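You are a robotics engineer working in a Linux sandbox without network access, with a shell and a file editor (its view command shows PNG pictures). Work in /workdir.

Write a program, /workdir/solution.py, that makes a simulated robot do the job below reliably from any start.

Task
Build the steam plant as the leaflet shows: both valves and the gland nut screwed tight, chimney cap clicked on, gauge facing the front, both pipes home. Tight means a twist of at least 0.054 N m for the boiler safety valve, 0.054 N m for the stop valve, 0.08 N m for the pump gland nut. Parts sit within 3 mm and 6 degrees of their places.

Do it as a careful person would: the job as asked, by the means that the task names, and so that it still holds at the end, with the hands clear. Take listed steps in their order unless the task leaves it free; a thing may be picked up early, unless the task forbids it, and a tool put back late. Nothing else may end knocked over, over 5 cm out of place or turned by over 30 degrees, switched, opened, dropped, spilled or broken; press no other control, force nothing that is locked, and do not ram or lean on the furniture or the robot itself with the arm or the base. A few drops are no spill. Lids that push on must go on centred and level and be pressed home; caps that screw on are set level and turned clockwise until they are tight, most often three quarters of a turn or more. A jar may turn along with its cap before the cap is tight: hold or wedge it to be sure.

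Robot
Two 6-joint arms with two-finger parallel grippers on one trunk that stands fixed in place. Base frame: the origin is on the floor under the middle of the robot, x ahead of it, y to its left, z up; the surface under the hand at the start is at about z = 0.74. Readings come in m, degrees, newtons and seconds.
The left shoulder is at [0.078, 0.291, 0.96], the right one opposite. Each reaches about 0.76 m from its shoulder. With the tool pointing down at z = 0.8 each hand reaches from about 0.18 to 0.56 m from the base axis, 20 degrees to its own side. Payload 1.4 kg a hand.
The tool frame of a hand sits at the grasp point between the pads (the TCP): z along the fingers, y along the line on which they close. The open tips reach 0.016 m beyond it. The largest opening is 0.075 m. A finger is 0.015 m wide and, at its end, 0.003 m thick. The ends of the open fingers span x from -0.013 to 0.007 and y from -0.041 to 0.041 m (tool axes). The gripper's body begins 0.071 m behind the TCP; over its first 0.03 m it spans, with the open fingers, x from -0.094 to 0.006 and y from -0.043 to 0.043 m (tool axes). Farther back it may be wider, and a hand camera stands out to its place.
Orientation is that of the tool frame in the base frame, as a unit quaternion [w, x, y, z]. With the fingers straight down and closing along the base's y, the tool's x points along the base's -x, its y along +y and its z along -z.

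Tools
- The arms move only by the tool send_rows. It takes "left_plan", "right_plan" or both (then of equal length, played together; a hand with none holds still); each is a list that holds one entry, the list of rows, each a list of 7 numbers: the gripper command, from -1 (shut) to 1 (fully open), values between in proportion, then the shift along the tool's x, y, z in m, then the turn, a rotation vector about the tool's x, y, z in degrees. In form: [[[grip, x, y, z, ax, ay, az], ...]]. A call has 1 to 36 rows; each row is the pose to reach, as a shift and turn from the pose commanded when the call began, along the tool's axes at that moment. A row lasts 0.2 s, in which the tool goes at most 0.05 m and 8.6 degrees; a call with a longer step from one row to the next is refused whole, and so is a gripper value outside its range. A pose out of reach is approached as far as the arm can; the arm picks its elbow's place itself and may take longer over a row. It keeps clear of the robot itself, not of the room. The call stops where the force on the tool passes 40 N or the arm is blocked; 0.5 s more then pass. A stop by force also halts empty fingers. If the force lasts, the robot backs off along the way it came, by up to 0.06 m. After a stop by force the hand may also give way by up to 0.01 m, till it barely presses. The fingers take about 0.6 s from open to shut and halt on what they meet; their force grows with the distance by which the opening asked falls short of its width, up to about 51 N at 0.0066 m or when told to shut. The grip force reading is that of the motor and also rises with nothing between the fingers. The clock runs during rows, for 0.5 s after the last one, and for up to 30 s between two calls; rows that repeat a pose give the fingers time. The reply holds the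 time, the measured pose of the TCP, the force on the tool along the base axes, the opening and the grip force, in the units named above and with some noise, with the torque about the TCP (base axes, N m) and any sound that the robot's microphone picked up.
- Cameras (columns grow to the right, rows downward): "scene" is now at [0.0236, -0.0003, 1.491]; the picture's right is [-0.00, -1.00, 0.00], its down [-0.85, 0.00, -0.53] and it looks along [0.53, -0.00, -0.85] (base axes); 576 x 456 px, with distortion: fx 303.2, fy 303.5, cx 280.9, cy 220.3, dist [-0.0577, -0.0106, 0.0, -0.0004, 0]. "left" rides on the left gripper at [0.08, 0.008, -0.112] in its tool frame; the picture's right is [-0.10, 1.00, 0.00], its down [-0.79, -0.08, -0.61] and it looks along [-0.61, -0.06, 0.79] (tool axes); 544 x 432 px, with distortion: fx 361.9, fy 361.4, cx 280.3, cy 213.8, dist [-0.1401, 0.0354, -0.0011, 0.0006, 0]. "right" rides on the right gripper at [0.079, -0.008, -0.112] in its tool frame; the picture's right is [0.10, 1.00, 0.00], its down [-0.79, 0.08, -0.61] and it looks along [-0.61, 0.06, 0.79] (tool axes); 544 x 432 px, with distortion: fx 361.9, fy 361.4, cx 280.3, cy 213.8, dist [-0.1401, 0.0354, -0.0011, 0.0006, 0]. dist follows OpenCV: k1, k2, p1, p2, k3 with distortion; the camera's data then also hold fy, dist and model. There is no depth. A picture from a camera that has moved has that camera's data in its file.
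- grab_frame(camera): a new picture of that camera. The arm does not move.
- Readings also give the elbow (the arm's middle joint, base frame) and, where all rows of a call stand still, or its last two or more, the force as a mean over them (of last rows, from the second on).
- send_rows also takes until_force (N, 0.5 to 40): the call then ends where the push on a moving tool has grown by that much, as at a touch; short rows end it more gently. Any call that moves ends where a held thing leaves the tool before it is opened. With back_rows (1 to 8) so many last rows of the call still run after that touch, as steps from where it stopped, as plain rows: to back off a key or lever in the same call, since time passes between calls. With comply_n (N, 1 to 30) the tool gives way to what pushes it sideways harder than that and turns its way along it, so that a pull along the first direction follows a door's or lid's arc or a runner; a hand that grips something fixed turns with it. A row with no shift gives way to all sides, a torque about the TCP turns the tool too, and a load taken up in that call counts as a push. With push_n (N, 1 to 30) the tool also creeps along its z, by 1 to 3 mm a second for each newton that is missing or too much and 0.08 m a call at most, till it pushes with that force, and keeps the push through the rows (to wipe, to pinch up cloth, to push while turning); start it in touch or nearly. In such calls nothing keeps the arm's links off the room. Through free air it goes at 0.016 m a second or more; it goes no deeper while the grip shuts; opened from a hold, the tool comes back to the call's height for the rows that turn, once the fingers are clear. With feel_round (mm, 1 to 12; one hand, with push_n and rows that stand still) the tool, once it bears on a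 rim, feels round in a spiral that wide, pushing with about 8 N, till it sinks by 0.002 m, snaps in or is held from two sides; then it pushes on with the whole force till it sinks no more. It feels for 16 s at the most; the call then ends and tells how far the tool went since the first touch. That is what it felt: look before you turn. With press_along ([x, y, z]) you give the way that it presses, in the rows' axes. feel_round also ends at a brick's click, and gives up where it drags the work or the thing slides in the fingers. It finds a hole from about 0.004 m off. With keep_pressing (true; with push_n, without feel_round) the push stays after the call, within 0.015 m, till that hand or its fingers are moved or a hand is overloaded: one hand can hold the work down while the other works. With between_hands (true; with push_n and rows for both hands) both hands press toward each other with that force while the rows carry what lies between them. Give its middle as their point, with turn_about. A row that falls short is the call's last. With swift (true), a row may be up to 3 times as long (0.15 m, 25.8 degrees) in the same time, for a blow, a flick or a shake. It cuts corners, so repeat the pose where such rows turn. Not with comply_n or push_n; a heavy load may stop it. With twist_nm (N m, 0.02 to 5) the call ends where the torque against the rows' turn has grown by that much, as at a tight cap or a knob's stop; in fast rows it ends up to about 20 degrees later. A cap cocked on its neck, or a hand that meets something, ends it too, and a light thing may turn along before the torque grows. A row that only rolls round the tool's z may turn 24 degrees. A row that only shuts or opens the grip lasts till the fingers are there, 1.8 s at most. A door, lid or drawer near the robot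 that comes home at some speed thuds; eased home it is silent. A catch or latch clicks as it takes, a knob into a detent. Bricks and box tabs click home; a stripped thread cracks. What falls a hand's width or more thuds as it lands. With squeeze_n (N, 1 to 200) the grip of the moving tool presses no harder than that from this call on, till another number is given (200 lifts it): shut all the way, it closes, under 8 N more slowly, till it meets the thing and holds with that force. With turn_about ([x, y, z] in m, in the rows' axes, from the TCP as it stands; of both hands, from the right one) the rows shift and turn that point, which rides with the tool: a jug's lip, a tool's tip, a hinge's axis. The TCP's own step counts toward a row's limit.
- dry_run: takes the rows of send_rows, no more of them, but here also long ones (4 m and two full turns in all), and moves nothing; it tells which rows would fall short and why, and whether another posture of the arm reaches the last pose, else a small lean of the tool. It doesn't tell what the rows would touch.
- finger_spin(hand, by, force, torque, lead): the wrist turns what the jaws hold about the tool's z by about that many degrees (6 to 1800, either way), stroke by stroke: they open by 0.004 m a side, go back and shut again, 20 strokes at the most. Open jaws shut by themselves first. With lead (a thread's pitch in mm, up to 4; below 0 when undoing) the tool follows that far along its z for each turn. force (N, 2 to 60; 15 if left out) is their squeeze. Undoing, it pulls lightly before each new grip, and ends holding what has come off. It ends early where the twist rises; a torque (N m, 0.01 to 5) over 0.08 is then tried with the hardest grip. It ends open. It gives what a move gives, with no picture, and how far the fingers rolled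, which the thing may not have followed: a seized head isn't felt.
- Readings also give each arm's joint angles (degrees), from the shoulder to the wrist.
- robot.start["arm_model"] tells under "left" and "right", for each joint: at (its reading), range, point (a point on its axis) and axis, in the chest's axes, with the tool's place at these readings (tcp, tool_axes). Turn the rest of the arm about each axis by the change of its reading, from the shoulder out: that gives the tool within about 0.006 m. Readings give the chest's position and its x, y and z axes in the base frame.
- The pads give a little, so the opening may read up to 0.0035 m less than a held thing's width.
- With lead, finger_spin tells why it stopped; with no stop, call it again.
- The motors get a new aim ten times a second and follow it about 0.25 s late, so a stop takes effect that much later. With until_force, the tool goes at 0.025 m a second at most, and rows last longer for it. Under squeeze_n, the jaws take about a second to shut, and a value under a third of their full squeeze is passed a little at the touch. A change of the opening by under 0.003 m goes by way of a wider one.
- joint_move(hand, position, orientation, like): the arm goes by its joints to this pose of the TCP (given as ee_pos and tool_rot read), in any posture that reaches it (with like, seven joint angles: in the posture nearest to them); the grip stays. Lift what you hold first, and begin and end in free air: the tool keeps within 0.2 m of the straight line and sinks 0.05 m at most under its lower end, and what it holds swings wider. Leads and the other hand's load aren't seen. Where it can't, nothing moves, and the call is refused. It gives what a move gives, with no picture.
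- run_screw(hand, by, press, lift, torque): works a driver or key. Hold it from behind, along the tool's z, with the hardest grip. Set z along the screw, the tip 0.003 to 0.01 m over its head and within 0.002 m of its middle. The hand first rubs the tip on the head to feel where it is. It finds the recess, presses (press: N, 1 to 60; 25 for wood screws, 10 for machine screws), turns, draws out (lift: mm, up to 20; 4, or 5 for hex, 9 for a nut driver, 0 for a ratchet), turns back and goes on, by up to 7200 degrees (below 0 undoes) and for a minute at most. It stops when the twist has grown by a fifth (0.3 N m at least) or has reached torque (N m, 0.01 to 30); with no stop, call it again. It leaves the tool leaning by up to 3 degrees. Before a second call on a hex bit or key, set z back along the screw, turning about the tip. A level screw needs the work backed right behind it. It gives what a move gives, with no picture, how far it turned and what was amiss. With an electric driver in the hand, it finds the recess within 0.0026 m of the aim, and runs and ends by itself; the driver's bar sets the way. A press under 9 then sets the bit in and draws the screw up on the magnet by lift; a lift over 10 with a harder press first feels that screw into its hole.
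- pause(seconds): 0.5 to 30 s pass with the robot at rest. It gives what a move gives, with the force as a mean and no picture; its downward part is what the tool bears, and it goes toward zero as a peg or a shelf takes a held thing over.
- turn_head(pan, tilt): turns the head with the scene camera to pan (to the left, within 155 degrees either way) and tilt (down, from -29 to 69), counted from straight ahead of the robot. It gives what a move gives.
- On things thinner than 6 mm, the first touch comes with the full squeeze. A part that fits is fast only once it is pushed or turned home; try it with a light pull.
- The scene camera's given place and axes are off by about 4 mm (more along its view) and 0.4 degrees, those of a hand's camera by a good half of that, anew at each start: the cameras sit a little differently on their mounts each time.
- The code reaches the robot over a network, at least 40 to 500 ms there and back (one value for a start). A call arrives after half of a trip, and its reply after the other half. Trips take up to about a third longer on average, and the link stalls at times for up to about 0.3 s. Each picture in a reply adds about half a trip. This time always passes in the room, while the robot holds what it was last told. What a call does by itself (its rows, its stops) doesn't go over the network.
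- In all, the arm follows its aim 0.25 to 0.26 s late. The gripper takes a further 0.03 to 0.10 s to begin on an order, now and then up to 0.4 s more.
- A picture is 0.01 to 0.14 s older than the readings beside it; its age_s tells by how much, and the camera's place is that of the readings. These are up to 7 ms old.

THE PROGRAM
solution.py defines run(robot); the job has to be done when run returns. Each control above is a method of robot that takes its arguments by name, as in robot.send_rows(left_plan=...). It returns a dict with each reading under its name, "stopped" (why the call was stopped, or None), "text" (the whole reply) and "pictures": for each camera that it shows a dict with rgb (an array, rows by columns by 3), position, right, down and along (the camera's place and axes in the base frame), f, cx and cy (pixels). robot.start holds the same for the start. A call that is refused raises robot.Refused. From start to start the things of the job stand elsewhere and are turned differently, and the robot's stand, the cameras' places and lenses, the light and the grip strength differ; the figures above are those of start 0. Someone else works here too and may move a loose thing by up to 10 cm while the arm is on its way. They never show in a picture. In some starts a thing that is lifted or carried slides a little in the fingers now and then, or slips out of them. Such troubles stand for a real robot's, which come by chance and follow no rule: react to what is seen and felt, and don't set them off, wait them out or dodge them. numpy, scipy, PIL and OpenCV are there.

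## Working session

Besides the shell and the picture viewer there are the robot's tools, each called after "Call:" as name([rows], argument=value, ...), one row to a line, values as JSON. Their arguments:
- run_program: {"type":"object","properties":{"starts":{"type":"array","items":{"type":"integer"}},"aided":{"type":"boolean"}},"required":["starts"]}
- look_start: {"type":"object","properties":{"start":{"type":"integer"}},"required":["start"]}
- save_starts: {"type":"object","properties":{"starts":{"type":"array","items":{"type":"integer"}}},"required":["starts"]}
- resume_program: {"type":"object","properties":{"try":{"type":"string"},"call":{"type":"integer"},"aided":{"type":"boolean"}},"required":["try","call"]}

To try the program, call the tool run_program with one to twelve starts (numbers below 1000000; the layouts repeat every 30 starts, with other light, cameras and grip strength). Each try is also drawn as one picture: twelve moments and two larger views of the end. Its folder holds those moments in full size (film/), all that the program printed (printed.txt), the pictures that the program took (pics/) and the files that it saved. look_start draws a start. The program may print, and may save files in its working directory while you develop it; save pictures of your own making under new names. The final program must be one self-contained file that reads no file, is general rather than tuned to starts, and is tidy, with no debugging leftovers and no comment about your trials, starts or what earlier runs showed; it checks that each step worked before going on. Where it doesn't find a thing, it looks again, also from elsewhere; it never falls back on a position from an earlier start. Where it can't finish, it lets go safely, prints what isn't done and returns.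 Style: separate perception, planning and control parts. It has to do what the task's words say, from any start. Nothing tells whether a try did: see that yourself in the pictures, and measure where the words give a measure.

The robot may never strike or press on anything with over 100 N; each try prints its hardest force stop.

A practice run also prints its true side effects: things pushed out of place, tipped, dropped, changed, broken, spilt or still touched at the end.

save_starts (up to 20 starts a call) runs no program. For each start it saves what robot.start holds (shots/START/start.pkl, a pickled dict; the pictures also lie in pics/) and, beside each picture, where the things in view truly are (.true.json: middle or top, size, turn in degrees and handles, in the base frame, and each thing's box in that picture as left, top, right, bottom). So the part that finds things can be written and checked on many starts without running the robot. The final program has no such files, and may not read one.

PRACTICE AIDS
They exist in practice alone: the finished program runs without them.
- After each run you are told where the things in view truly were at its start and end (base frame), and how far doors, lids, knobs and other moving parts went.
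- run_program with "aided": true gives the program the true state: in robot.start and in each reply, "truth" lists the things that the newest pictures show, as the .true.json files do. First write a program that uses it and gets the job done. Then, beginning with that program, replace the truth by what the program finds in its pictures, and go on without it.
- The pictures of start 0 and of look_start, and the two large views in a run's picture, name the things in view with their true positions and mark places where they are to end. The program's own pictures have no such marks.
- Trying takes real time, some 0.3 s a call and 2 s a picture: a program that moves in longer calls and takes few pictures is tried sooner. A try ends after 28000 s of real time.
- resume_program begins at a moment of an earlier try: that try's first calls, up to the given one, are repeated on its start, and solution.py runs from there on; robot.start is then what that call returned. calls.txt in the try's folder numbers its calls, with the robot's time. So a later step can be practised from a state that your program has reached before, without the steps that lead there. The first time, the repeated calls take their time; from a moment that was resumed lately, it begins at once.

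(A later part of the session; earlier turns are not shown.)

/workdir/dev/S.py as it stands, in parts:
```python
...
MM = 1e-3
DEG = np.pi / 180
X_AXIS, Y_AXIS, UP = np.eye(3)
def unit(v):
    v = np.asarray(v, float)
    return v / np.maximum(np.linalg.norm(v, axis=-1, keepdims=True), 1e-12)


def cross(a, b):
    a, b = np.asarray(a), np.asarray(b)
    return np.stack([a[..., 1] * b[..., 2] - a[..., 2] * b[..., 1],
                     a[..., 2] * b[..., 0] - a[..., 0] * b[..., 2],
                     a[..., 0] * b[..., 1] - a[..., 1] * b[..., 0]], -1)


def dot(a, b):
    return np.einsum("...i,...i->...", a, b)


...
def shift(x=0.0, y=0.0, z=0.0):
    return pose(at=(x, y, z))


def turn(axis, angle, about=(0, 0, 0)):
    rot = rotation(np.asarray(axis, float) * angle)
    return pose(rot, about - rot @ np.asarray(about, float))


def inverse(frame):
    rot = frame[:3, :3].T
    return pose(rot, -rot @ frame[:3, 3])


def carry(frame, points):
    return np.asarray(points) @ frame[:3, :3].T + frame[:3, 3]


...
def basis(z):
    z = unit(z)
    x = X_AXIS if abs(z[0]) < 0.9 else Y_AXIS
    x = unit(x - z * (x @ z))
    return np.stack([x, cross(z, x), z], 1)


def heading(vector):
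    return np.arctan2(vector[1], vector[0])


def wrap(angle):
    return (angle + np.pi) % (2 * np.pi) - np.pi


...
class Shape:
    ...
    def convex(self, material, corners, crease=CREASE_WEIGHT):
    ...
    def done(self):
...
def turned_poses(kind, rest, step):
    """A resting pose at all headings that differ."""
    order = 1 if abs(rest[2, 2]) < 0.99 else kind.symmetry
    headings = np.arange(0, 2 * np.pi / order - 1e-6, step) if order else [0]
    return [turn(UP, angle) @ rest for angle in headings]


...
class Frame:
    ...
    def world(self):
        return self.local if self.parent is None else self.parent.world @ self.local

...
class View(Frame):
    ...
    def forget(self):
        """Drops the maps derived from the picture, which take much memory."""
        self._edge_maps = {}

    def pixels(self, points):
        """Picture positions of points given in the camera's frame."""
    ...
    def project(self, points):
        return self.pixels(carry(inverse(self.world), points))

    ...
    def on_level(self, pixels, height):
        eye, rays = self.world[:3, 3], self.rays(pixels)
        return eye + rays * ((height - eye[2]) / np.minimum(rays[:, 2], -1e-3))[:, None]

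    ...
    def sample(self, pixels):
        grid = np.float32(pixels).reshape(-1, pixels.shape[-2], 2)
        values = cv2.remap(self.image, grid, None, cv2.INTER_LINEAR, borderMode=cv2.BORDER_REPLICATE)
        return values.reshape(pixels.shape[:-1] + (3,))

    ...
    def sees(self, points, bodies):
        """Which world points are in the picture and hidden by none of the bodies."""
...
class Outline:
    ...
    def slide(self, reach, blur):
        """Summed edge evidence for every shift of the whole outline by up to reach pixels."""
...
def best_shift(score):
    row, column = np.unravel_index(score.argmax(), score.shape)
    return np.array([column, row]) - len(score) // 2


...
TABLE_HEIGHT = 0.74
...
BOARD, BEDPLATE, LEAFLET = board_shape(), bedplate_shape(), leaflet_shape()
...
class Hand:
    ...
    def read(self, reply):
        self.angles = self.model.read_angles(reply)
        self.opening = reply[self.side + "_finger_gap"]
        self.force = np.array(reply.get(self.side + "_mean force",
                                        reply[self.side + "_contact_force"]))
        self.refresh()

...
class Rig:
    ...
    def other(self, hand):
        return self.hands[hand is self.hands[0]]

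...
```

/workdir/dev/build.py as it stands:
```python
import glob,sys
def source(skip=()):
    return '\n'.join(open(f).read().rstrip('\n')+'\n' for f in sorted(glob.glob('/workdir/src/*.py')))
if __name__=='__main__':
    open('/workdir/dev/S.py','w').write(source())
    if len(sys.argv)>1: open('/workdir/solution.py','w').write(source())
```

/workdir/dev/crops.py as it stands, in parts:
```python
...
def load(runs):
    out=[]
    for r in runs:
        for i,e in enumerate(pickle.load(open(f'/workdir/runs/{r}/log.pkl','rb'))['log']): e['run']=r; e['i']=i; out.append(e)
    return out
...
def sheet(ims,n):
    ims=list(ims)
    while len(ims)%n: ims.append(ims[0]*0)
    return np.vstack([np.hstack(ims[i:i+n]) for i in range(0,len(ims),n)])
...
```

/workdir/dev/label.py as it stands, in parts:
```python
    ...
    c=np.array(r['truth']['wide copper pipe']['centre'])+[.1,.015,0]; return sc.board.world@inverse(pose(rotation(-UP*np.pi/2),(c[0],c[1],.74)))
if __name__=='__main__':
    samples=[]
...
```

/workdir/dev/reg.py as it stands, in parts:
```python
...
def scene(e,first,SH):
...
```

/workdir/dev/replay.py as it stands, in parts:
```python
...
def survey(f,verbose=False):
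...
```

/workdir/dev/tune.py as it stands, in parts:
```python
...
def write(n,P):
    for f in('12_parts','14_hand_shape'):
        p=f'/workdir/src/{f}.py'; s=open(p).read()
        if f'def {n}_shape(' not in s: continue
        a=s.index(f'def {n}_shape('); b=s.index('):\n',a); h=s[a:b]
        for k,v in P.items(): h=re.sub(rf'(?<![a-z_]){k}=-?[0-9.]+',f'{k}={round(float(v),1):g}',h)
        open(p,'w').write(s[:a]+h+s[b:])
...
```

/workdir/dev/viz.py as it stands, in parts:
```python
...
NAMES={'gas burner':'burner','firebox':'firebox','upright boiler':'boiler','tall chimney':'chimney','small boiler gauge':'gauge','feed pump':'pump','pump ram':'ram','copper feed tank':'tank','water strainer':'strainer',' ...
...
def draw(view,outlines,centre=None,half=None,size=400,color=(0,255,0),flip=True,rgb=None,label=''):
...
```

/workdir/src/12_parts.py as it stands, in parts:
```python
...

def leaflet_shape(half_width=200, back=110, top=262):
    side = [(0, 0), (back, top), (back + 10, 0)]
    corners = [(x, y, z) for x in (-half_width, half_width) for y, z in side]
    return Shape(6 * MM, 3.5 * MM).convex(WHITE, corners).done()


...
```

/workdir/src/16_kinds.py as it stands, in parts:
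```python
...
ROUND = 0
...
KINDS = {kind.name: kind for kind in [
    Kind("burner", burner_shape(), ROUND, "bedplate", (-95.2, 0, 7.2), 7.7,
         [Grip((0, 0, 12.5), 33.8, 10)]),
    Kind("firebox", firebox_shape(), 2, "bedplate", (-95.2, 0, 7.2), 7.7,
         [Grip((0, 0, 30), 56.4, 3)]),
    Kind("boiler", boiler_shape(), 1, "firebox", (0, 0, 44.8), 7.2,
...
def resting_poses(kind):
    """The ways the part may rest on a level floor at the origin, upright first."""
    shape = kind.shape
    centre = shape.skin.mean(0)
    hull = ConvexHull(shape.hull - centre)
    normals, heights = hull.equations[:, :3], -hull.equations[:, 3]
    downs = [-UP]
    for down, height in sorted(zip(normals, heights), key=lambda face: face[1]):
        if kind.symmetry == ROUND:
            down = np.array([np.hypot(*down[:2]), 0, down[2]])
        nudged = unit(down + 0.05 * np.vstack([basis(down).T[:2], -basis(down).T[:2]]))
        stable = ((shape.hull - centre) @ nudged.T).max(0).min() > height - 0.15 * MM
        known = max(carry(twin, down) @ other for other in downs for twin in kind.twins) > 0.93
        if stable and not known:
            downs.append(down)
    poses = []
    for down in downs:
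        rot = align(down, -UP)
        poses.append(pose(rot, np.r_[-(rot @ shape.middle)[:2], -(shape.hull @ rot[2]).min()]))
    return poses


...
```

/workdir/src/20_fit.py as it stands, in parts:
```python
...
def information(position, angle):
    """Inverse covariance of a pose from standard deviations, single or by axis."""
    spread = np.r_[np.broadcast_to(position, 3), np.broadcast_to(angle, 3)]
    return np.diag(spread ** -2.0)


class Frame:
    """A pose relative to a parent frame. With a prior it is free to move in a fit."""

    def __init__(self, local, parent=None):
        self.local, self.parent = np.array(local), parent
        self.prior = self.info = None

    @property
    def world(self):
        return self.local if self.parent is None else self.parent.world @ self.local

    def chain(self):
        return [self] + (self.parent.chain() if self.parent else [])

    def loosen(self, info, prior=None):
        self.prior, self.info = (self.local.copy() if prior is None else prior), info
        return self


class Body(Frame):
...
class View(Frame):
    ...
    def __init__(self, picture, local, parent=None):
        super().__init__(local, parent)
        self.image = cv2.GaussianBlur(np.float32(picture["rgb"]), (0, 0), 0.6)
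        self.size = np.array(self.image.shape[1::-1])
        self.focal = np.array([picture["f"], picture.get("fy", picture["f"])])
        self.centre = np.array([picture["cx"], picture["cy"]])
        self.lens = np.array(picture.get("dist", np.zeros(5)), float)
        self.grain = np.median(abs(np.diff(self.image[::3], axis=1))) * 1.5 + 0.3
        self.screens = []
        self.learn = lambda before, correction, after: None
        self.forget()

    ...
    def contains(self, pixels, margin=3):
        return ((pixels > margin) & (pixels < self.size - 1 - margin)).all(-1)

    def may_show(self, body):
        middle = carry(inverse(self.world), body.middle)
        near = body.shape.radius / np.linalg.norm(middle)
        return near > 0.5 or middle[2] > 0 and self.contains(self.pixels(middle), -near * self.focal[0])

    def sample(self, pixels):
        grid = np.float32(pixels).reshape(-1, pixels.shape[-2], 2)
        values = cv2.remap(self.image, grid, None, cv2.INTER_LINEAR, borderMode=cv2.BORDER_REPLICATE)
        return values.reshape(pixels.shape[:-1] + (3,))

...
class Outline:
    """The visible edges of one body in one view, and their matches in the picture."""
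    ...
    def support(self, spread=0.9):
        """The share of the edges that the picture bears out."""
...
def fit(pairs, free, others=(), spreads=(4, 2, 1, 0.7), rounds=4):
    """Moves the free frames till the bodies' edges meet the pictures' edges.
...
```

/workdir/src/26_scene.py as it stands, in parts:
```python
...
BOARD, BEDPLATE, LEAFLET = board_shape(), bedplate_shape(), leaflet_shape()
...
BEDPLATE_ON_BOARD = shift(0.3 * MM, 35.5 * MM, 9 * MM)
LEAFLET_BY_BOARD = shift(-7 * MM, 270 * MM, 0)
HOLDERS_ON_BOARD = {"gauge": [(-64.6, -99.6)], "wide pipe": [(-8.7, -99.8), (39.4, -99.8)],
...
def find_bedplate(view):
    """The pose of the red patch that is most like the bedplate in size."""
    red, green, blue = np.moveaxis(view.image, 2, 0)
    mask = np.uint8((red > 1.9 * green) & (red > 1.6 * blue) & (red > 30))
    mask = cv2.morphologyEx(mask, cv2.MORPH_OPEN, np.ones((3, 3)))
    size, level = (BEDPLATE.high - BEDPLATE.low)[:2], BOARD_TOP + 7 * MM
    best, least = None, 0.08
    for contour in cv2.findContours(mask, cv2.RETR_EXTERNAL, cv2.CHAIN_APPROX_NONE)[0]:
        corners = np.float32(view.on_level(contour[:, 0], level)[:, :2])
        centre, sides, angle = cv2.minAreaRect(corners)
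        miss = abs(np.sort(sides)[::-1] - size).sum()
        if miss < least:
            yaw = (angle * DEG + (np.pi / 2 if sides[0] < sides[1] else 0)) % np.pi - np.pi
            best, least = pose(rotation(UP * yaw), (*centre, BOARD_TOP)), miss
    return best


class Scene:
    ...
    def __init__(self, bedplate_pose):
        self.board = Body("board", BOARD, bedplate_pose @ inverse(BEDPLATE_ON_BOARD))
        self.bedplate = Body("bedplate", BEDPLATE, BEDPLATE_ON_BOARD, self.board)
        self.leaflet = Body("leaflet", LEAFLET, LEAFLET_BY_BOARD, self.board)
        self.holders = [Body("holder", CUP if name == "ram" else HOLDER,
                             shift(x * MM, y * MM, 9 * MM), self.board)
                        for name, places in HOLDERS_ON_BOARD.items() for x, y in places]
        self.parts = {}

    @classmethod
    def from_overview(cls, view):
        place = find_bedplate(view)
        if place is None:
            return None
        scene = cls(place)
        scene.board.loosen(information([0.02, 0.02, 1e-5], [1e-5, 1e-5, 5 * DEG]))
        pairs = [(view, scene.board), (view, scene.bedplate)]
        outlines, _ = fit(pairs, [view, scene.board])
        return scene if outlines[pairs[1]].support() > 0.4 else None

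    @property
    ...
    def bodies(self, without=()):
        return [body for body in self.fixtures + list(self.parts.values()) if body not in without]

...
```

```bash
cd /workdir; python3 - <<'E'
p='src/16_kinds.py'; s=open(p).read()
a=s.index("    downs = [-UP]"); b=s.index("    poses = []")
s=s[:a]+'''    around = np.arange(8) * np.pi / 4
    nudges = unit(np.c_[0.15 * np.cos(around), 0.15 * np.sin(around), np.ones(8)])
    downs = [-UP]
    for down in normals[np.argsort(heights)]:
        if kind.symmetry == ROUND:
            down = np.array([np.hypot(*down[:2]), 0, down[2]])
        if max(carry(twin, down) @ other for other in downs for twin in kind.twins) < 0.93:
            lifts = (hull.points @ basis(down) @ np.vstack([UP, nudges]).T).max(0)
            if lifts[1:].min() > lifts[0] - 0.06 * MM:
                downs.append(down)
'''+s[b:]
open(p,'w').write(s)
E
cat > src/27_colour.py <<'E'

# =============================================================================
# Perception: what the colours of a picture speak for
# =============================================================================

# Brightness, redness and yellowness as logarithms, taken against the board's colour:
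# for each material their means, spreads and correlations.
TONES = {
    BRASS: ((-0.26, 0.20, 0.47), (0.24, 0.06, 0.15), (-0.5, -0.5, 0.7)),
    COPPER: ((-0.37, 0.39, 0.26), (0.26, 0.14, 0.11), (-0.6, -0.6, 0.8)),
    BRONZE: ((-0.58, 0.36, 0.37), (0.19, 0.09, 0.10), (-0.6, -0.6, 0.85)),
    LAGGING: ((-0.96, 0.50, 0.34), (0.18, 0.08, 0.10), (-0.3, 0.2, 0.1)),
    BLACK: ((-1.20, 0.07, 0.00), (0.26, 0.06, 0.08), (0.0, 0.1, 0.7)),
    STEEL: ((0.04, 0.09, -0.02), (0.26, 0.07, 0.08), (-0.5, -0.5, 0.5)),
    MESH: ((-0.50, 0.08, 0.01), (0.15, 0.06, 0.06), (-0.2, -0.2, 0.8)),
    WHITE: ((0.22, 0.08, 0.01), (0.14, 0.03, 0.06), (0.0, 0.0, 0.7)),
    RED: ((-0.59, 0.88, 0.07), (0.17, 0.23, 0.06), (-0.6, -0.5, -0.1)),
    ENAMEL: ((-0.67, 0.82, 0.00), (0.11, 0.15, 0.03), (-0.2, -0.3, 0.0)),
    MAT: ((-0.03, 0.00, 0.00), (0.12, 0.03, 0.03), (-0.6, -0.7, 0.8)),
    TABLE: ((0.08, 0.17, 0.18), (0.11, 0.03, 0.03), (-0.5, -0.4, 0.7)),
}
SURROUNDINGS = ((-0.02, 0, 0), (0.09, 0.02, 0.02), (-0.3, -0.3, 0.4))
TONE_AXES = np.float32([[1 / 3, 1 / 3, 1 / 3], [1, -1, 0], [0, 1, -1]]).T
PART_MATERIALS = range(RED + 1)
USUAL_MAT = (145.0, 148.0, 128.0)


def tones(colours):
    return np.log(np.float32(colours) + 10) @ TONE_AXES


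def likelihood(tone, mean, spread, links):
    """A heavy-tailed density of tones."""
    ab, ac, bc = links
    root = np.linalg.cholesky(np.array([[1, ab, ac], [ab, 1, bc], [ac, bc, 1]]) * np.outer(spread, spread))
    white = (tone - np.float32(mean)) @ np.float32(np.linalg.inv(root).T)
    return (1 + dot(white, white) / 5) ** -4 / np.float32(np.diag(root).prod())


def cover(mask, view, body):
    """Blanks a body's convex outline in a mask."""
    points = carry(inverse(view.world) @ body.world, body.shape.skin)
    points = points[points[:, 2] > 0.02]
    if len(points) > 2:
        outline = cv2.convexHull(np.int32(view.pixels(points).clip(-3000, 3000)))
        cv2.fillConvexPoly(mask, outline, 0)
        cv2.polylines(mask, [outline], True, 0, 5)


def colour_evidence(view, scene):
    """For each pixel and material, the log odds that a part of that material shows there."""
    spots = carry(scene.board.world, BOARD.skin[BOARD.skin_normal[:, 2] > 0.9])
    spots = spots[view.sees(spots, [scene.bedplate])]
    mat = np.median(view.sample(view.project(spots)[None])[0], 0) if len(spots) > 15 else USUAL_MAT
    tone = tones(view.image) - tones(mat)
    window = 2 * int(0.07 * view.focal[0] / (view.world[2, 3] - TABLE_HEIGHT)) + 1
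    around = tones(cv2.medianBlur(np.uint8(view.image), min(window, 151))) - tones(mat)
    ground = likelihood(tone - around, *SURROUNDINGS) + 0.3 * sum(
        likelihood(tone, *TONES[material]) for material in (MAT, TABLE))
    plate = np.ones(tone.shape[:2], np.uint8)
    cover(plate, view, scene.bedplate)
    ground += likelihood(tone, *TONES[ENAMEL]) * (1 - plate)
    odds = np.stack([likelihood(tone, *TONES[material]) for material in PART_MATERIALS], -1)
    any_part = odds.mean(-1, keepdims=True) + 0.05
    odds = (odds + 0.08 * any_part) / (0.25 * ground[..., None] + 0.4 * any_part)
    return np.float16(np.log(odds).clip(-2, 2))


def open_pixels(view, bodies):
    """The mask of pixels that neither the robot nor one of the bodies takes up."""
    mask = np.ones(view.size[::-1], np.uint8)
    for body in view.screens + bodies:
        cover(mask, view, body)
    return mask
E
python3 dev/build.py; cd dev; python3 - <<'E'
from replay import *
for k in KINDS.values():
    ps=resting_poses(k); print(k.name,[tuple(p[2,:3].round(1).tolist()) for p in ps])
r,rig,sc,vs=survey('/workdir/runs/010_start2/rec.pkl'); ims=[]
for i in(0,1,5,11):
    v=vs[i]; t=time.time(); E=np.float32(colour_evidence(v,sc))*open_pixels(v,sc.holders)[...,None]; print(time.time()-t)
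    f=lambda im:cv2.resize(im if v.name=='scene' else im[::-1,::-1],(500,400))
    ims.append(f(np.uint8(v.image[...,::-1])))
    for a in((BRASS,COPPER,BRONZE),(BLACK,STEEL,MESH)): ims.append(f(np.uint8((E[...,a[::-1]]+2)*63)))
cv2.imwrite('/tmp/a.png',sheet(ims,3))
E
```

```text
burner [(0.0, 0.0, 1.0), (0.0, 0.0, -1.0), (-1.0, 0.0, 0.0)]
firebox [(0.0, 0.0, 1.0), (0.9, -0.5, 0.0), (-0.9, -0.3, -0.0), (-1.0, 0.1, 0.0), (-0.3, 0.0, -1.0), (0.0, 1.0, 0.0)]
boiler [(0.0, 0.0, 1.0), (0.9, 0.5, -0.0), (-0.7, 0.7, -0.0), (-0.7, -0.7, -0.1), (-1.0, -0.2, -0.2), (-0.0, -1.0, -0.2), (0.0, 1.0, 0.0), (-0.1, 0.5, -0.9), (-0.1, -0.5, -0.9)]
safety valve [(0.0, 0.0, 1.0), (-1.0, 0.0, 0.0), (-0.2, 0.0, -1.0)]
stop valve [(0.0, 0.0, 1.0), (-1.0, 0.0, 0.1), (0.0, 0.0, -1.0)]
gauge [(0.0, 0.0, 1.0), (0.0, 1.0, 0.0), (0.0, -1.0, 0.0), (-0.9, -0.1, 0.3), (0.9, -0.1, 0.3)]
chimney [(0.0, 0.0, 1.0), (-1.0, 0.0, 0.0), (0.0, 0.0, -1.0)]
cap [(0.0, 0.0, 1.0), (0.0, 0.0, -1.0), (-1.0, 0.0, 0.3)]
tank [(0.0, 0.0, 1.0), (0.7, -0.7, 0.0), (0.7, 0.7, 0.0), (-0.9, -0.5, 0.0), (-0.9, 0.5, -0.0), (-1.0, 0.0, 0.0), (0.5, 0.8, -0.2), (0.5, -0.8, -0.2), (-0.0, -1.0, -0.3), (-0.0, 1.0, -0.3), (-0.4, -0.9, -0.2), (-0.4, 0.9, -0.2), (-0.1, 0.0, -1.0)]
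pump [(0.0, 0.0, 1.0), (-0.0, -1.0, -0.3), (0.4, -0.9, -0.2), (-0.5, -0.9, -0.2), (-1.0, -0.0, 0.0), (-0.9, 0.4, -0.1), (0.0, 0.0, -1.0)]
strainer [(0.0, 0.0, 1.0), (-1.0, 0.0, 0.0), (-0.3, 0.0, -0.9)]
gland nut [(0.0, 0.0, 1.0), (0.0, 0.0, -1.0), (-1.0, 0.0, 0.0)]
lid [(0.0, 0.0, 1.0), (-0.7, 0.0, -0.7), (0.0, 0.0, -1.0)]
ram [(0.0, 0.0, 1.0), (-1.0, 0.0, 0.1)]
wide pipe [(0.0, 0.0, 1.0), (0.0, -1.0, -0.1)]
narrow pipe [(0.0, 0.0, 1.0), (-0.0, 1.0, -0.1)]
0.08074688911437988
0.0776069164276123
0.07300353050231934
0.0713045597076416
```

View /tmp/a.png

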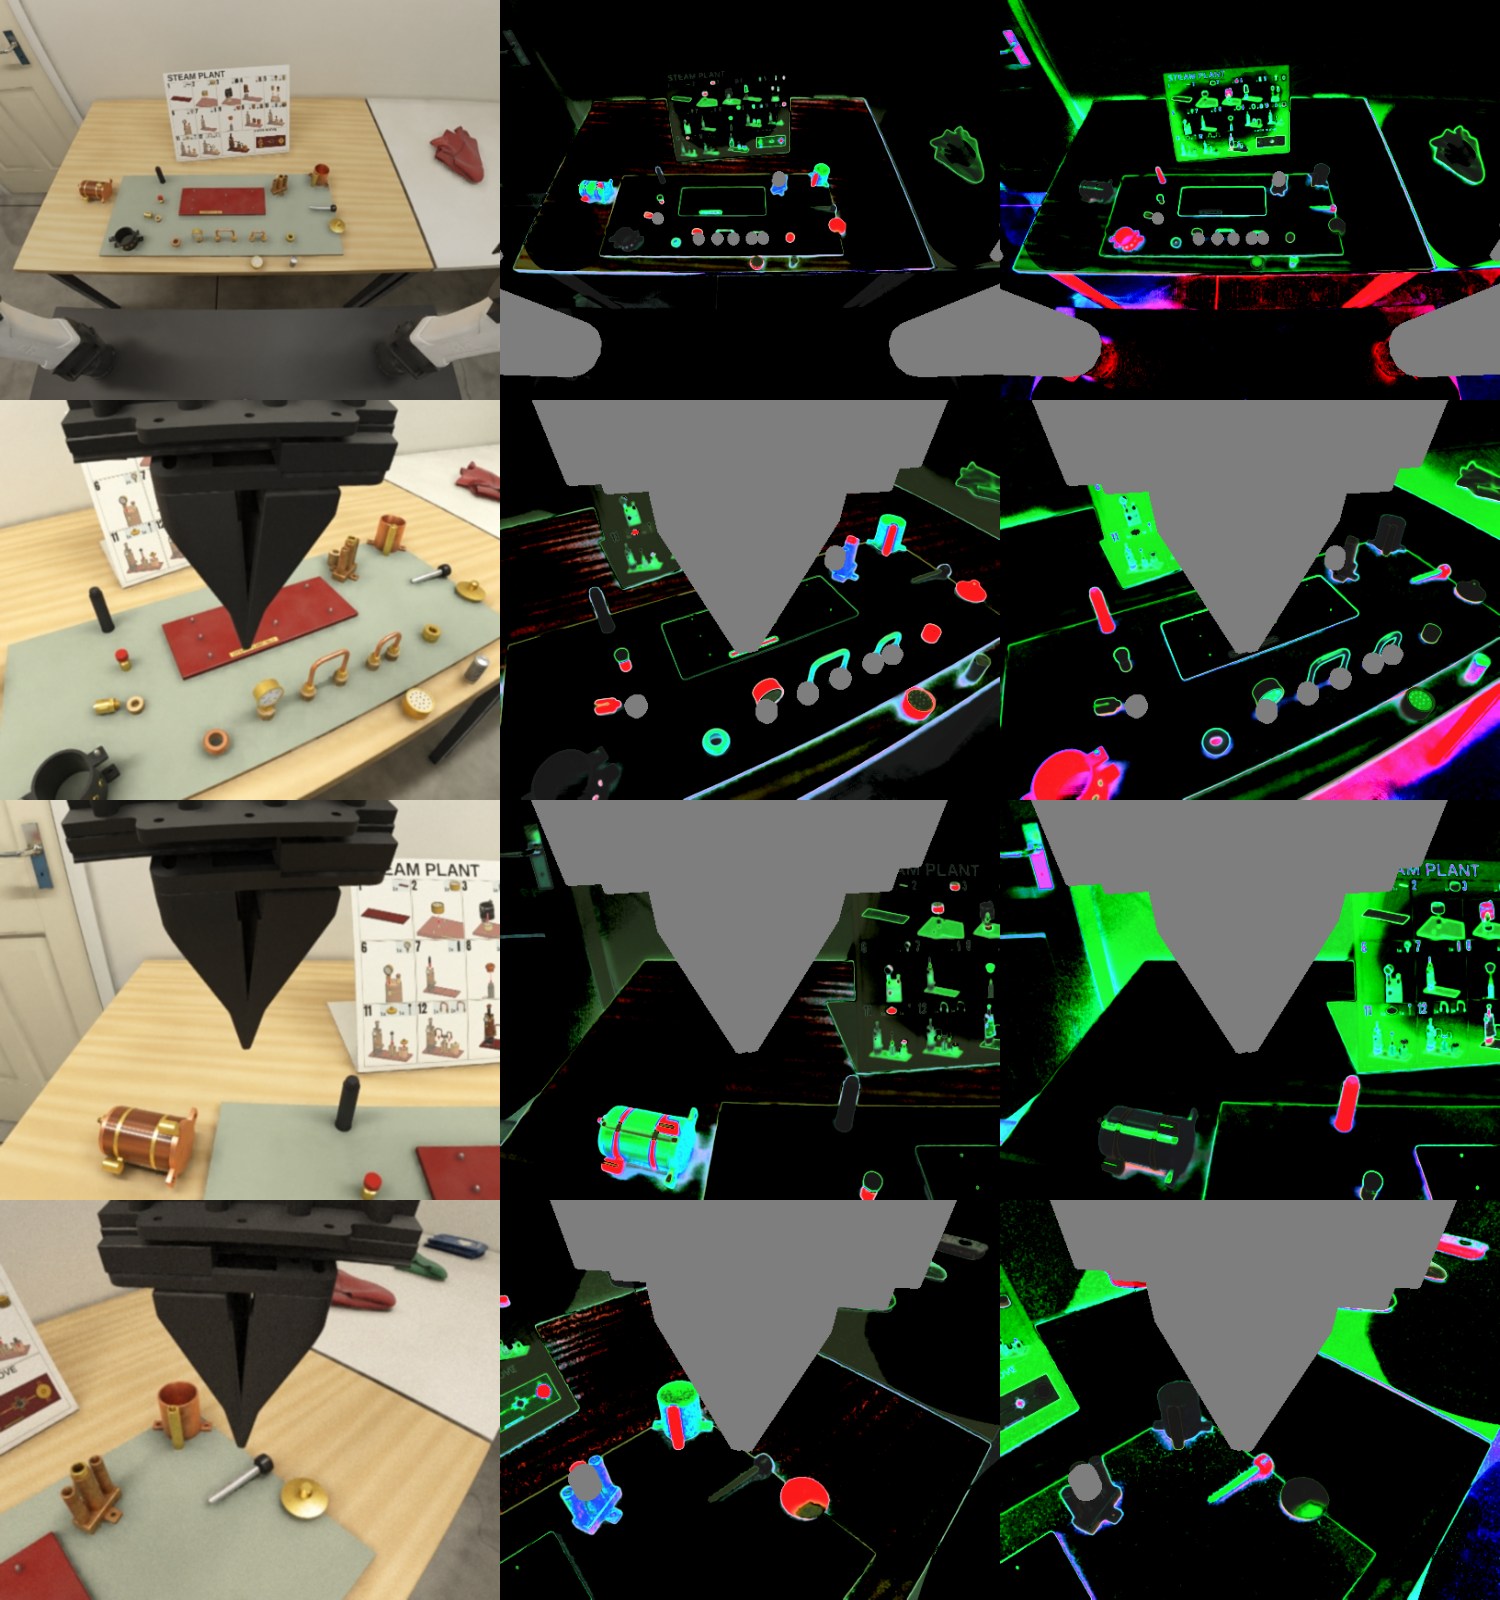

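```bash
cd /workdir; python3 - <<'E'
p='src/20_fit.py'; s=open(p).read()
s=s.replace('''        self.image = cv2.GaussianBlur(np.float32(picture["rgb"]), (0, 0), 0.6)
''','''        self.image = cv2.GaussianBlur(np.uint8(picture["rgb"]), (0, 0), 0.6)
''').replace("self.grain = np.median(abs(np.diff(self.image[::3], axis=1))) * 1.5 + 0.3","self.grain = abs(np.diff(np.float32(self.image[::3]), axis=1)).clip(max=4).mean() + 0.3")
s=s.replace("return values.reshape(pixels.shape[:-1] + (3,))","return np.float32(values).reshape(pixels.shape[:-1] + (3,))")
open(p,'w').write(s)
p='src/26_scene.py'; s=open(p).read()
s=s.replace("np.moveaxis(view.image, 2, 0)","np.moveaxis(np.float32(view.image), 2, 0)")
s=s.replace('''    @property
    def fixtures(self):''','''    def ground(self, places, ramp=1e-4):
        """The height of the table, the board or the bedplate under places."""
        height = np.full(places.shape[:-1], TABLE_HEIGHT)
        for body, thickness in (self.board, 9 * MM), (self.bedplate, 7.2 * MM):
            height += thickness * np.clip(0.5 + self.inset(places, body) / ramp, 0, 1)
        return height

    @staticmethod
    def inset(places, body):
        """How far inside a plate's rim the places lie."""
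        local = (places[..., :2] - body.world[:2, 3]) @ body.world[:2, :2]
        return (body.shape.high[:2] - abs(local)).min(-1)

    @property
    def fixtures(self):''')
open(p,'w').write(s)
p='src/27_colour.py'; s=open(p).read()
s=s.replace("    tone = tones(view.image) - tones(mat)\n","    image = cv2.resize(view.image, None, fx=view.scale, fy=view.scale, interpolation=cv2.INTER_AREA)\n    tone = tones(image) - tones(mat)\n") if 0 else s
s=s.replace("cv2.medianBlur(np.uint8(view.image),","cv2.medianBlur(view.image,").replace("return np.float16(np.log(odds).clip(-2, 2))","return np.int8(np.log(odds).clip(-2, 2) * ODDS_SCALE)").replace("USUAL_MAT =","ODDS_SCALE = 50\nUSUAL_MAT =")
open(p,'w').write(s)
E
cat > src/28_search.py <<'E'

# =============================================================================
# Perception: finding the parts
# =============================================================================

VOXEL, LAYER, LAYERS = 4 * MM, 5 * MM, 18
LEAST_QUALITY = 0.55


def best_views(views, body, others, count):
    """The views that show most of a body's surface, in pixels."""
    points = carry(body.world, body.shape.skin[::len(body.shape.skin) // 12])
    worth = []
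    for view in views:
        eye = view.world[:3, 3]
        seen = view.may_show(body) and view.sees(points, others).mean()
        worth.append(seen * view.focal[0] / np.linalg.norm(body.middle - eye))
    return [views[i] for i in np.argsort(worth)[::-1][:count] if worth[i] > 0]


def neighbours(body, bodies, reach=0.12):
    return [other for other in bodies if other is not body
            and np.linalg.norm(other.middle - body.middle) < reach + other.shape.radius < 0.3]


class Finder:
    """Searches a patch of the table for parts, by the colours and edges in registered views."""

    def __init__(self, scene, views, low, high):
        self.scene, self.views = scene, views
        self.evidence = {view: colour_evidence(view, scene) for view in views}
        self.grid = np.stack(np.meshgrid(*map(np.arange, low, high, [VOXEL] * 2), indexing="ij"), -1)
        self.floor = scene.ground(self.grid, ramp=30 * MM)
        self.volume = self.gather_volume()
        behind = carry(inverse(scene.leaflet.world), np.dstack([self.grid, self.floor]))
        self.taken = (behind[..., 1] > -5 * MM) & (abs(behind[..., 0]) < LEAFLET.high[0] + 0.03)

    def gather_volume(self):
        """The views' mean evidence, by material, layer above the floor and place."""
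        known = self.scene.holders + list(self.scene.parts.values())
        masks = {view: open_pixels(view, known) for view in self.views}
        volume = np.zeros((len(PART_MATERIALS), LAYERS) + self.floor.shape, np.float32)
        for layer in range(LAYERS):
            points = np.dstack([self.grid, self.floor + (layer + 0.5) * LAYER]).reshape(-1, 3)
            total, weights = np.zeros((len(points), len(volume)), np.float32), np.full(len(points), 0.5)
            for view in self.views:
                local = carry(inverse(view.world), points)
                index = np.flatnonzero(abs(local[:, :2]).max(1) < local[:, 2])
                pixels = view.pixels(local[index])
                inside = view.contains(pixels)
                index, (u, v) = index[inside], np.int32(pixels[inside].T + 0.5)
                weight = masks[view][v, u] * np.minimum(0.3 / local[index, 2], 1)
                total[index] += self.evidence[view][v, u] * np.float32(weight[:, None] / ODDS_SCALE)
                weights[index] += weight
            volume[:, layer] = (total.T / weights).reshape((-1,) + self.floor.shape)
        return volume

    def exclude(self, body):
        """Keeps other parts out of the room that a body takes up."""
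        points = carry(body.world, body.shape.skin)
        mask = np.zeros(self.floor.shape, np.uint8)
        cells = np.int32((points[:, :2] - self.grid[0, 0]) / VOXEL + 0.5)
        cv2.fillConvexPoly(mask, cv2.convexHull(cells[:, ::-1].copy()), 1)
        self.volume[:, :, mask > 0] = np.minimum(self.volume[:, :, mask > 0], -1)

    def colour_scores(self, shape, place):
        """The mean evidence for a part in this attitude, at every place of the grid."""
        shown = np.flatnonzero(shape.skin_normal @ place[2, :3] > -0.5)
        sample = np.random.default_rng(0).choice(shown, 90)
        points = carry(place, shape.skin[sample])
        layers = np.int32(points[:, 2] / LAYER).clip(0, LAYERS - 1)
        cells, pad = np.int32(np.round(points[:, :2] / VOXEL)), 20
        rows, columns = self.floor.shape
        score = np.zeros((rows + 2 * pad, columns + 2 * pad), np.float32)
        for material, layer, (i, j) in zip(shape.material[sample], layers, pad - cells):
            score[i:i + rows, j:j + columns] += self.volume[material, layer] + 2
        return score[pad:-pad, pad:-pad] / len(sample) - 2

    def guesses(self, kind):
        """Likely poses of a part: the best few attitudes at each of the best few places."""
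        attitudes = [place for rest in resting_poses(kind) for place in turned_poses(kind, rest, 20 * DEG)]
        found = []
        for place in attitudes:
            score = self.colour_scores(kind.shape, place) - 9 * self.taken + 0.1 * (place[2, 2] > 0.99)
            for _ in range(3):
                i, j = np.unravel_index(score.argmax(), score.shape)
                found.append((score[i, j], shift(*self.grid[i, j], self.floor[i, j]) @ place))
                score[max(i - 6, 0):i + 7, max(j - 6, 0):j + 7] = -9
        found.sort(key=lambda entry: -entry[0])
        sites = []
        for score, place in found:
            if score > max(found[0][0] - 1.0, -1.2):
                middle = carry(place, kind.shape.middle)
                site = next((site for site in sites if np.linalg.norm(site[0] - middle) < 25 * MM), None)
                if site is None:
                    sites.append(site := (middle, score, []))
                if score > site[1] - 0.5:
                    site[2].append(place)
        return [places for _, _, places in sites[:4]]

    def colour_match(self, body, views, others):
        """The mean evidence over what the views show of a body."""
        shape, world = body.shape, body.world
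        sample = slice(None, None, len(shape.skin) // 200 + 1)
        normals = shape.skin_normal[sample] @ world[:3, :3].T
        points = carry(world, shape.skin[sample]) + 0.4 * MM * normals
        total, weights = 0.0, 1e-9
        for view in views:
            sight = view.world[:3, 3] - points
            weight = dot(normals, unit(sight)) / np.linalg.norm(sight, axis=1)
            index = np.flatnonzero(weight > 0)
            index = index[view.sees(points[index], others + [body])]
            u, v = np.int32(view.project(points[index]).T + 0.5)
            total += self.evidence[view][v, u, shape.material[sample][index]] @ weight[index]
            weights += weight[index].sum()
        return total / weights / ODDS_SCALE

    def try_pose(self, kind, place, views, others, spreads):
        """Fits a part from a first pose; returns how good it looks, and the body."""
        body = Body(kind.name, kind.shape, place)
        loosen_on_floor(self.scene, body, 6 * MM, 15 * DEG)
        outlines, _ = fit([(view, body) for view in views], [body], others, spreads, rounds=3)
        gap = (self.scene.ground(carry(body.world, kind.shape.hull))
               - carry(body.world, kind.shape.hull)[:, 2]).max()
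        quality = (edge_support(outlines.values()) + 0.15 * self.colour_match(body, views, others)
                   - 0.02 * max(abs(gap) / MM - 4, 0) + 0.03 * (body.world[2, 2] > 0.8))
        return quality, body

    def leanings(self, kind, place):
        """A pose, and near the board's rim the same leaning off it."""
        middle = carry(place, kind.shape.middle)
        inset = lambda step: self.scene.inset(middle + step, self.scene.board)
        if abs(inset(0)) > kind.shape.radius or place[2, 2] < 0.99:
            return [place]
        inward = unit([inset(MM * X_AXIS) - inset(0), inset(MM * Y_AXIS) - inset(0), 0])
        steepest = np.arctan2(18 * MM, np.ptp(kind.shape.hull[:, 1]))
        return [turn(cross(inward, UP), share * steepest, middle) @ place for share in (0, 0.5, 0.9)]

    def find(self, kind):
        """The best-looking pose of a part, as a body with its quality, or None."""
        ranked = []
        for places in self.guesses(kind):
            probe = Body(kind.name, kind.shape, places[0])
            others = neighbours(probe, self.scene.bodies())
            views = best_views(self.views, probe, others, 4)
            rough = [self.try_pose(kind, place, views[:2], others, (5, 2.5))
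                     for place in places[:24] + self.leanings(kind, places[0])[1:]]
            rough.sort(key=lambda entry: -entry[0])
            for _, body in rough[:3]:
                ranked.append(self.try_pose(kind, body.local, views, others, (3, 1.5, 1, 0.7)))
            if max(quality for quality, _ in ranked) > 0.9:
                break
        return max(ranked, key=lambda entry: entry[0], default=(0, None))


def edge_support(outlines):
    outlines = list(outlines)
    counts = np.array([len(outline) for outline in outlines])
    return sum(outline.support() * len(outline) for outline in outlines) / (counts.sum() + 5)


def loosen_on_floor(scene, body, distance, angle):
    """Frees a resting body to slide and turn; near a step it may also rise and lean."""
    heights = scene.ground(body.middle + body.shape.radius * np.vstack([np.eye(3)[:2], -np.eye(3)[:2]]))
    level = np.ptp(heights) < MM and body.world[2, 2] > 0.99
    lean = 2 * DEG if level else angle
    to_world = np.kron(np.eye(2), body.world[:3, :3])
    to_world[:3, 3:] = cross(np.eye(3), body.middle - body.world[:3, 3]).T @ body.world[:3, :3]
    body.loosen(to_world.T @ information([distance, distance, 3 * MM], [lean, lean, angle]) @ to_world)
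E
python3 dev/build.py; cd dev; cat > det.py <<'E'
from replay import *
from label import to_world
ORDER='boiler,firebox,tank,pump,wide pipe,narrow pipe,lid,chimney,ram,gauge,burner,strainer,cap,gland nut,stop valve,safety valve'.split(',')
TN={v.replace('_',' ').replace('nut','gland nut'):k for k,v in NAMES.items()}
def bbox_c(b): p=carry(b.world,b.shape.hull); return (p.min(0)+p.max(0))/2
if __name__=='__main__':
  for s in sys.argv[1:]:
    r,rig,sc,vs=survey(f'/workdir/runs/010_start{s}/rec.pkl'); W=to_world(r,sc); t0=time.time()
    F=Finder(sc,vs,(.2,-.56),(.86,.68)); line=f'{s} vol {time.time()-t0:.1f}'; ims=[]
    for n in ORDER:
        t0=time.time(); q,b=F.find(KINDS[n]); t=r['truth'].get(TN[n])
        if b is None: line+=f' | {n} NONE'; continue
        sc.parts[n]=b; F.exclude(b); e=np.linalg.norm(carry(W,t['centre'])-carry(b.world,b.shape.middle))*1e3 if t else -1; tilt=np.arccos(b.world[2,2])/DEG
        k=KINDS[n].symmetry; ye=wrap((heading(b.world[:3,0])-t['yaw']*DEG)*k)/k/DEG if t and k and tilt<45 else 0
        bad=e>2.5 or e<0 or abs(tilt-t['tilt'])>4 or abs(ye)>3 or q<.7
        line+=f" | {n} {q:.2f} {time.time()-t0:.1f}s"+(f" !!e{e:.1f} t{tilt:.0f}/{t and t['tilt']} y{ye:.0f}" if bad else '')
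        if bad:
            for v in best_views(vs,b,[],2): ims.append(draw(v,[Outline(v,b)],b.middle,b.shape.radius*1.5,200,label=f'{s} {n}'))
    print(line,flush=True)
    if ims: cv2.imwrite(f'/tmp/det{s}.png',sheet(ims,8))
E
python3 det.py 2 9
```

```text
2 vol 3.4 | boiler 0.93 1.2s | firebox 1.09 0.9s | tank 1.06 1.2s | pump 1.05 0.8s | wide pipe 1.08 0.2s | narrow pipe 1.09 0.6s | lid 1.04 0.4s | chimney 0.60 0.6s !!e767.5 t172/0 y0 | ram 0.81 0.4s | gauge 1.01 0.5s | burner 1.00 0.1s | strainer 0.97 0.7s | cap 1.16 0.4s | gland nut 1.23 0.4s | stop valve 1.15 0.1s | safety valve 1.08 0.4s
9 vol 3.4 | boiler 1.11 1.2s | firebox 1.06 0.9s | tank 1.10 1.1s | pump 1.09 0.7s | wide pipe 1.08 0.2s | narrow pipe 1.06 0.8s | lid 1.12 0.5s | chimney 1.22 0.2s | ram 1.00 0.2s | gauge 1.05 0.5s !!e1.6 t4/0 y0 | burner 1.12 0.1s | strainer 1.05 0.3s | cap 1.14 0.5s | gland nut 1.20 0.4s | stop valve 1.18 0.1s | safety valve 0.98 0.4s
```

```bash
cd /workdir/dev; grep -h -A14 -i '"name": ".*leaflet' ../shots/*/pics/000_scene.true.json | tr -d ' \n' | head -c 600; echo; python3 - <<'E'
from replay import *
import json
for s in range(30):
    T=[t for f in glob.glob(f'../shots/{s}/pics/*.true.json') for t in (lambda j:j if isinstance(j,list) else j.get('things',[]))(json.load(open(f)))]
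    l=[t for t in T if 'leaflet' in t['name']]; w=[t for t in T if 'wide' in t['name']]
    if l and w: print(s,np.array(l[0]['centre'])-w[0]['centre']-[.1,.015,-.042],l[0]['size'],l[0]['yaw'],l[0]['tilt'])
ims=[]
for s in(2,9,10):
    r,rig,sc,vs=survey(f'/workdir/runs/010_start{s}/rec.pkl')
    for i in(0,3,6): ims.append(draw(vs[i],[Outline(vs[i],sc.leaflet)],size=540,flip=i>0)[:420])
cv2.imwrite('/tmp/a.png',sheet(ims,3))
E
```

```text
(no output)
```

View /tmp/a.png

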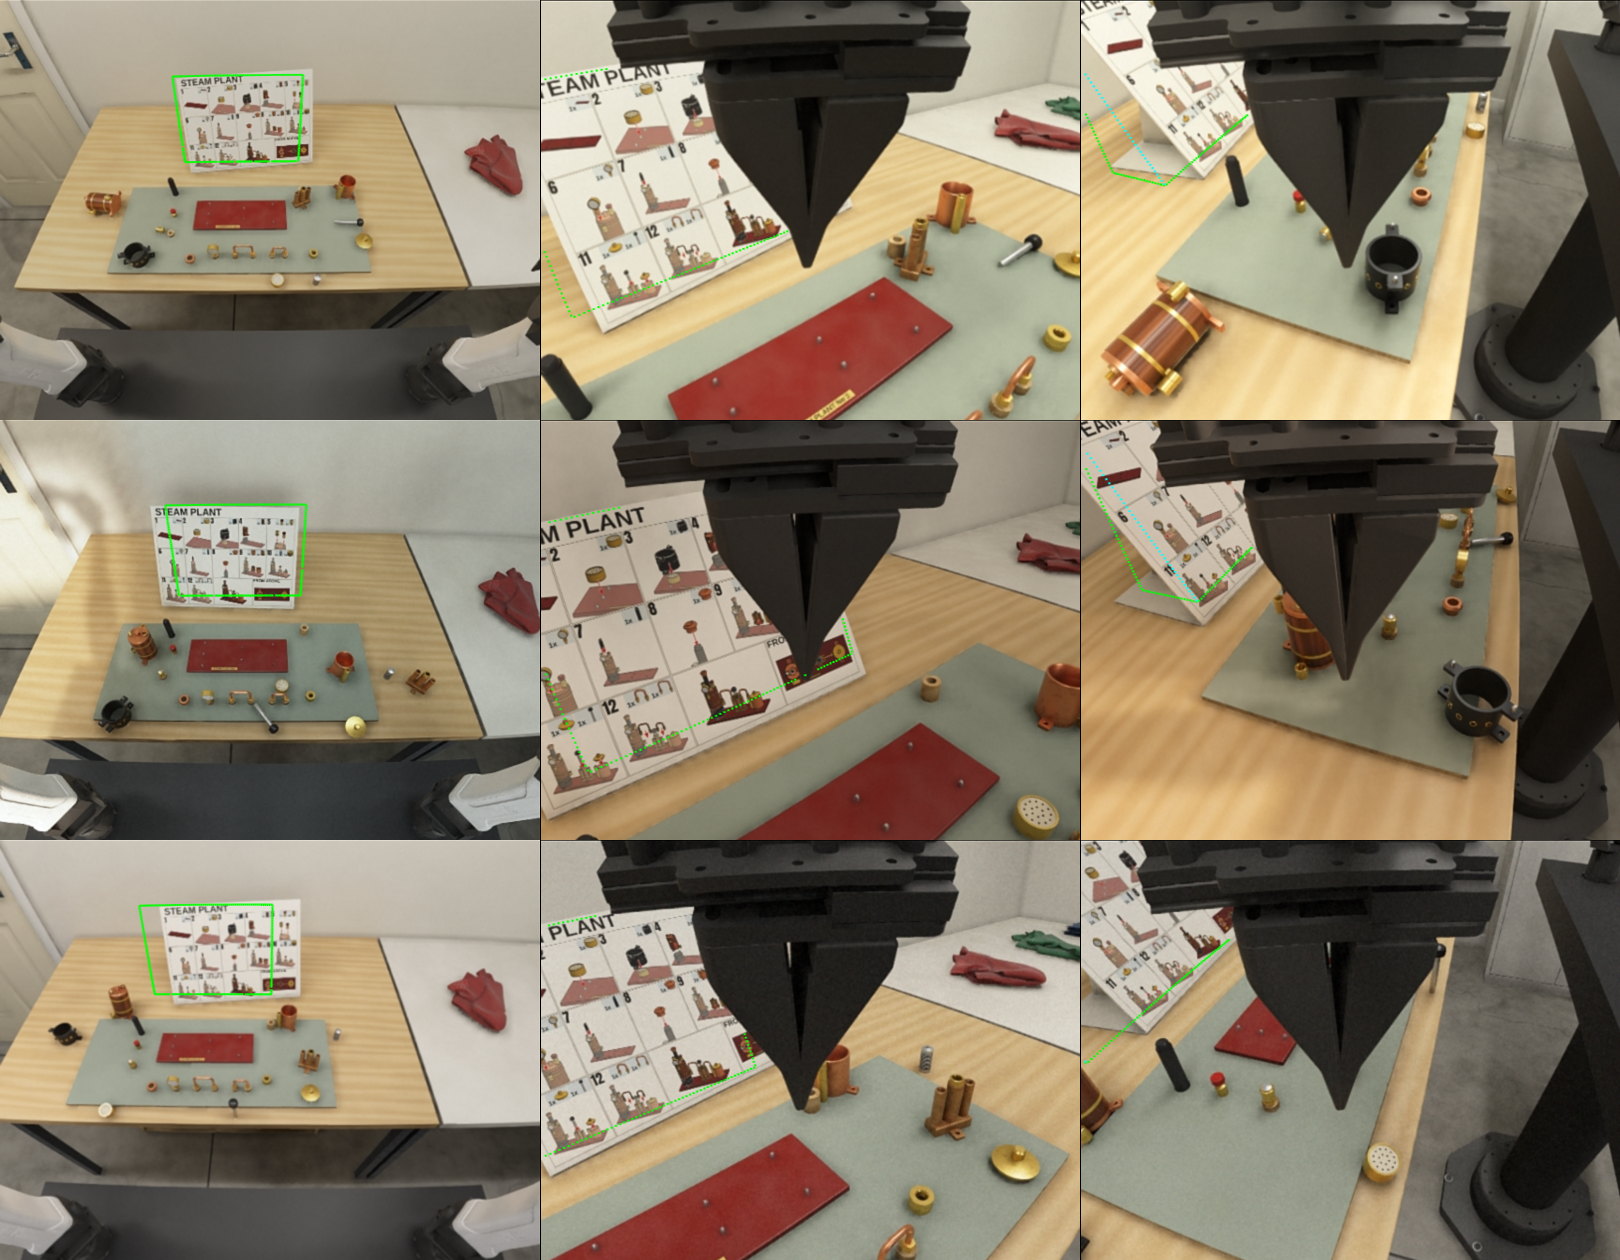

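```bash
cd /workdir; python3 - <<'E'
p='src/12_parts.py'; s=open(p).read()
s=s.replace("half_width=200, back=110, top=262","half_width=210, back=123, top=270").replace("(back + 10, 0)]","(back, 0)]").replace(".convex(WHITE, corners).done()",".convex(WHITE, corners, crease=0).done()")
open(p,'w').write(s)
p='src/26_scene.py'; s=open(p).read()
s=s.replace("shift(-7 * MM, 270 * MM, 0)","shift(y=0.23)")
s=s.replace('''        return scene if outlines[pairs[1]].support() > 0.4 else None
''','''        if outlines[pairs[1]].support() < 0.4:
            return None
        scene.find_leaflet(view)
        scene.find_table(view)
        return scene

    def find_leaflet(self, view):
        """Slides the leaflet's outline over the picture, at a few headings, and fits the best."""
        trials = []
        for yaw in np.arange(-12, 13, 3) * DEG:
            self.leaflet.local = LEAFLET_BY_BOARD @ turn(UP, yaw)
            outline = Outline(view, self.leaflet)
            score = outline.slide(50, 2)
            foot = self.leaflet.world[:3, 3]
            step = view.on_level(view.project(foot) + best_shift(score), TABLE_HEIGHT)[0] - foot
            trials.append((score.max(), inverse(self.board.world) @ shift(*step) @ self.leaflet.world))
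        self.leaflet.local = max(trials, key=lambda trial: trial[0])[1]
        self.leaflet.loosen(information([0.02, 0.02, 1e-5], [1e-5, 1e-5, 3 * DEG]))
        fit([(view, self.leaflet)], [self.leaflet], spreads=(3, 2, 1))
        view.forget()

    def find_table(self, view):
        """The outline of the wooden top around the board."""
        wood = likelihood(tones(view.image) - self.mat_tone(view), *TONES[TABLE]) > 30
        wood = cv2.morphologyEx(np.uint8(wood), cv2.MORPH_OPEN, np.ones((5, 5)))
        places = [carry(self.board.world, BOARD.hull * 1.2)]
        for contour in cv2.findContours(wood, cv2.RETR_EXTERNAL, cv2.CHAIN_APPROX_SIMPLE)[0]:
            rim = view.on_level(contour[:, 0], TABLE_HEIGHT)
            if self.inset(rim, self.board).max() > -0.05:
                places.append(rim)
        self.table = ConvexHull(np.vstack(places)[:, :2]).equations

    def mat_tone(self, view):
        """The board's colour in a picture, by which the other colours are judged."""
        spots = carry(self.board.world, BOARD.skin[BOARD.skin_normal[:, 2] > 0.9])
        spots = spots[view.sees(spots, [self.bedplate])]
        if len(spots) < 15:
            return tones(USUAL_MAT)
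        return tones(np.median(view.sample(view.project(spots)[None])[0], 0))
''').replace("        self.parts = {}\n","        self.table = None\n        self.parts = {}\n")
open(p,'w').write(s)
p='src/27_colour.py'; s=open(p).read()
a=s.index("    spots = carry"); b=s.index("    tone = tones(view")
s=s[:a]+"    mat = scene.mat_tone(view)\n"+s[b:].replace("tones(mat)","mat")
open('src/24_colour.py','w').write(s)
p='src/28_search.py'; s=open(p).read()
s=s.replace('''LEAFLET.high[0] + 0.03)
''','''LEAFLET.high[0])
        self.taken |= (self.grid @ scene.table[:, :2].T + scene.table[:, 2]).max(-1) > 10 * MM
''')
open(p,'w').write(s)
E
rm src/27_colour.py; python3 dev/build.py; cd dev; python3 - <<'E'
from replay import *
ims=[]
for f in sorted(glob.glob('/workdir/runs/010_start*/rec.pkl')):
    r,rig,sc,vs=survey(f); v=vs[0]
    im=draw(v,[Outline(v,sc.leaflet)],size=576,flip=False)
    g=np.stack(np.meshgrid(np.arange(0,1.4,.005),np.arange(-1,1,.005)),-1).reshape(-1,2); d=(g@sc.table[:,:2].T+sc.table[:,2]).max(-1); g=g[abs(d)<.003]
    for p in v.project(np.c_[g,np.full(len(g),.74)]): cv2.circle(im,(int(p[0]),int(p[1])),0,(255,0,0))
    ims.append(im[20:340]); print(sc.leaflet.local[:2,3]*1e3,end=' ')
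cv2.imwrite('/tmp/a.png',sheet(ims,3))
E
(python3 det.py 1 2 3 8 10 12 > /tmp/d1 &) ; python3 det.py 15 20 21 24 29 >/tmp/d2; sleep 15; cat /tmp/d1 /tmp/d2 | sed -E 's/ [0-9.]+s//g' | tr '|' '\n' | grep -E '!!|NONE|vol| 0\.[0-7]' | tr '\n' '|'
```

```text
[-109.41  226.8 ] [ 78.11 256.23] [ -9.82 275.19] [ 65.14 248.1 ] [ 30.33 255.7 ] [ 70.65 249.07] [ 46.03 272.61] [-71.38 251.2 ] [ 49.23 244.14] [ 15.73 270.53] [-75.81 260.72] [-43.06 235.57] 1 vol 3.3 | ram 0.79 |2 vol 3.5 |3 vol 3.1 | ram 0.77 !!e2.9 t80/85 y0 | safety valve 0.80 !!e6.4 t1/0 y0|8 vol 3.5 | ram 0.83 !!e3.4 t80/85 y0 | safety valve 0.93 !!e308.1 t91/0 y0|10 vol 3.5 | cap 1.19 !!e463.6 t90/0 y0 | safety valve 0.91 !!e439.8 t148/0 y0|12 vol 3.6 | safety valve 0.72 !!e152.8 t170/0 y0|15 vol 3.2 | burner 0.99 !!e1.7 t5/0 y0 |20 vol 3.7 | safety valve 0.76 !!e5.3 t2/0 y0|21 vol 3.4 | boiler 0.68 !!e17.0 t91/90 y0 | tank 0.78 !!e7.5 t0/0 y-1 | strainer 0.82 !!e3.9 t90/90 y0 | safety valve 0.86 !!e8.7 t153/0 y0|24 vol 3.7 | ram 0.69 !!e12.5 t100/85 y0 |29 vol 3.5 | safety valve 0.80 !!e7.9 t169/0 y0|
```

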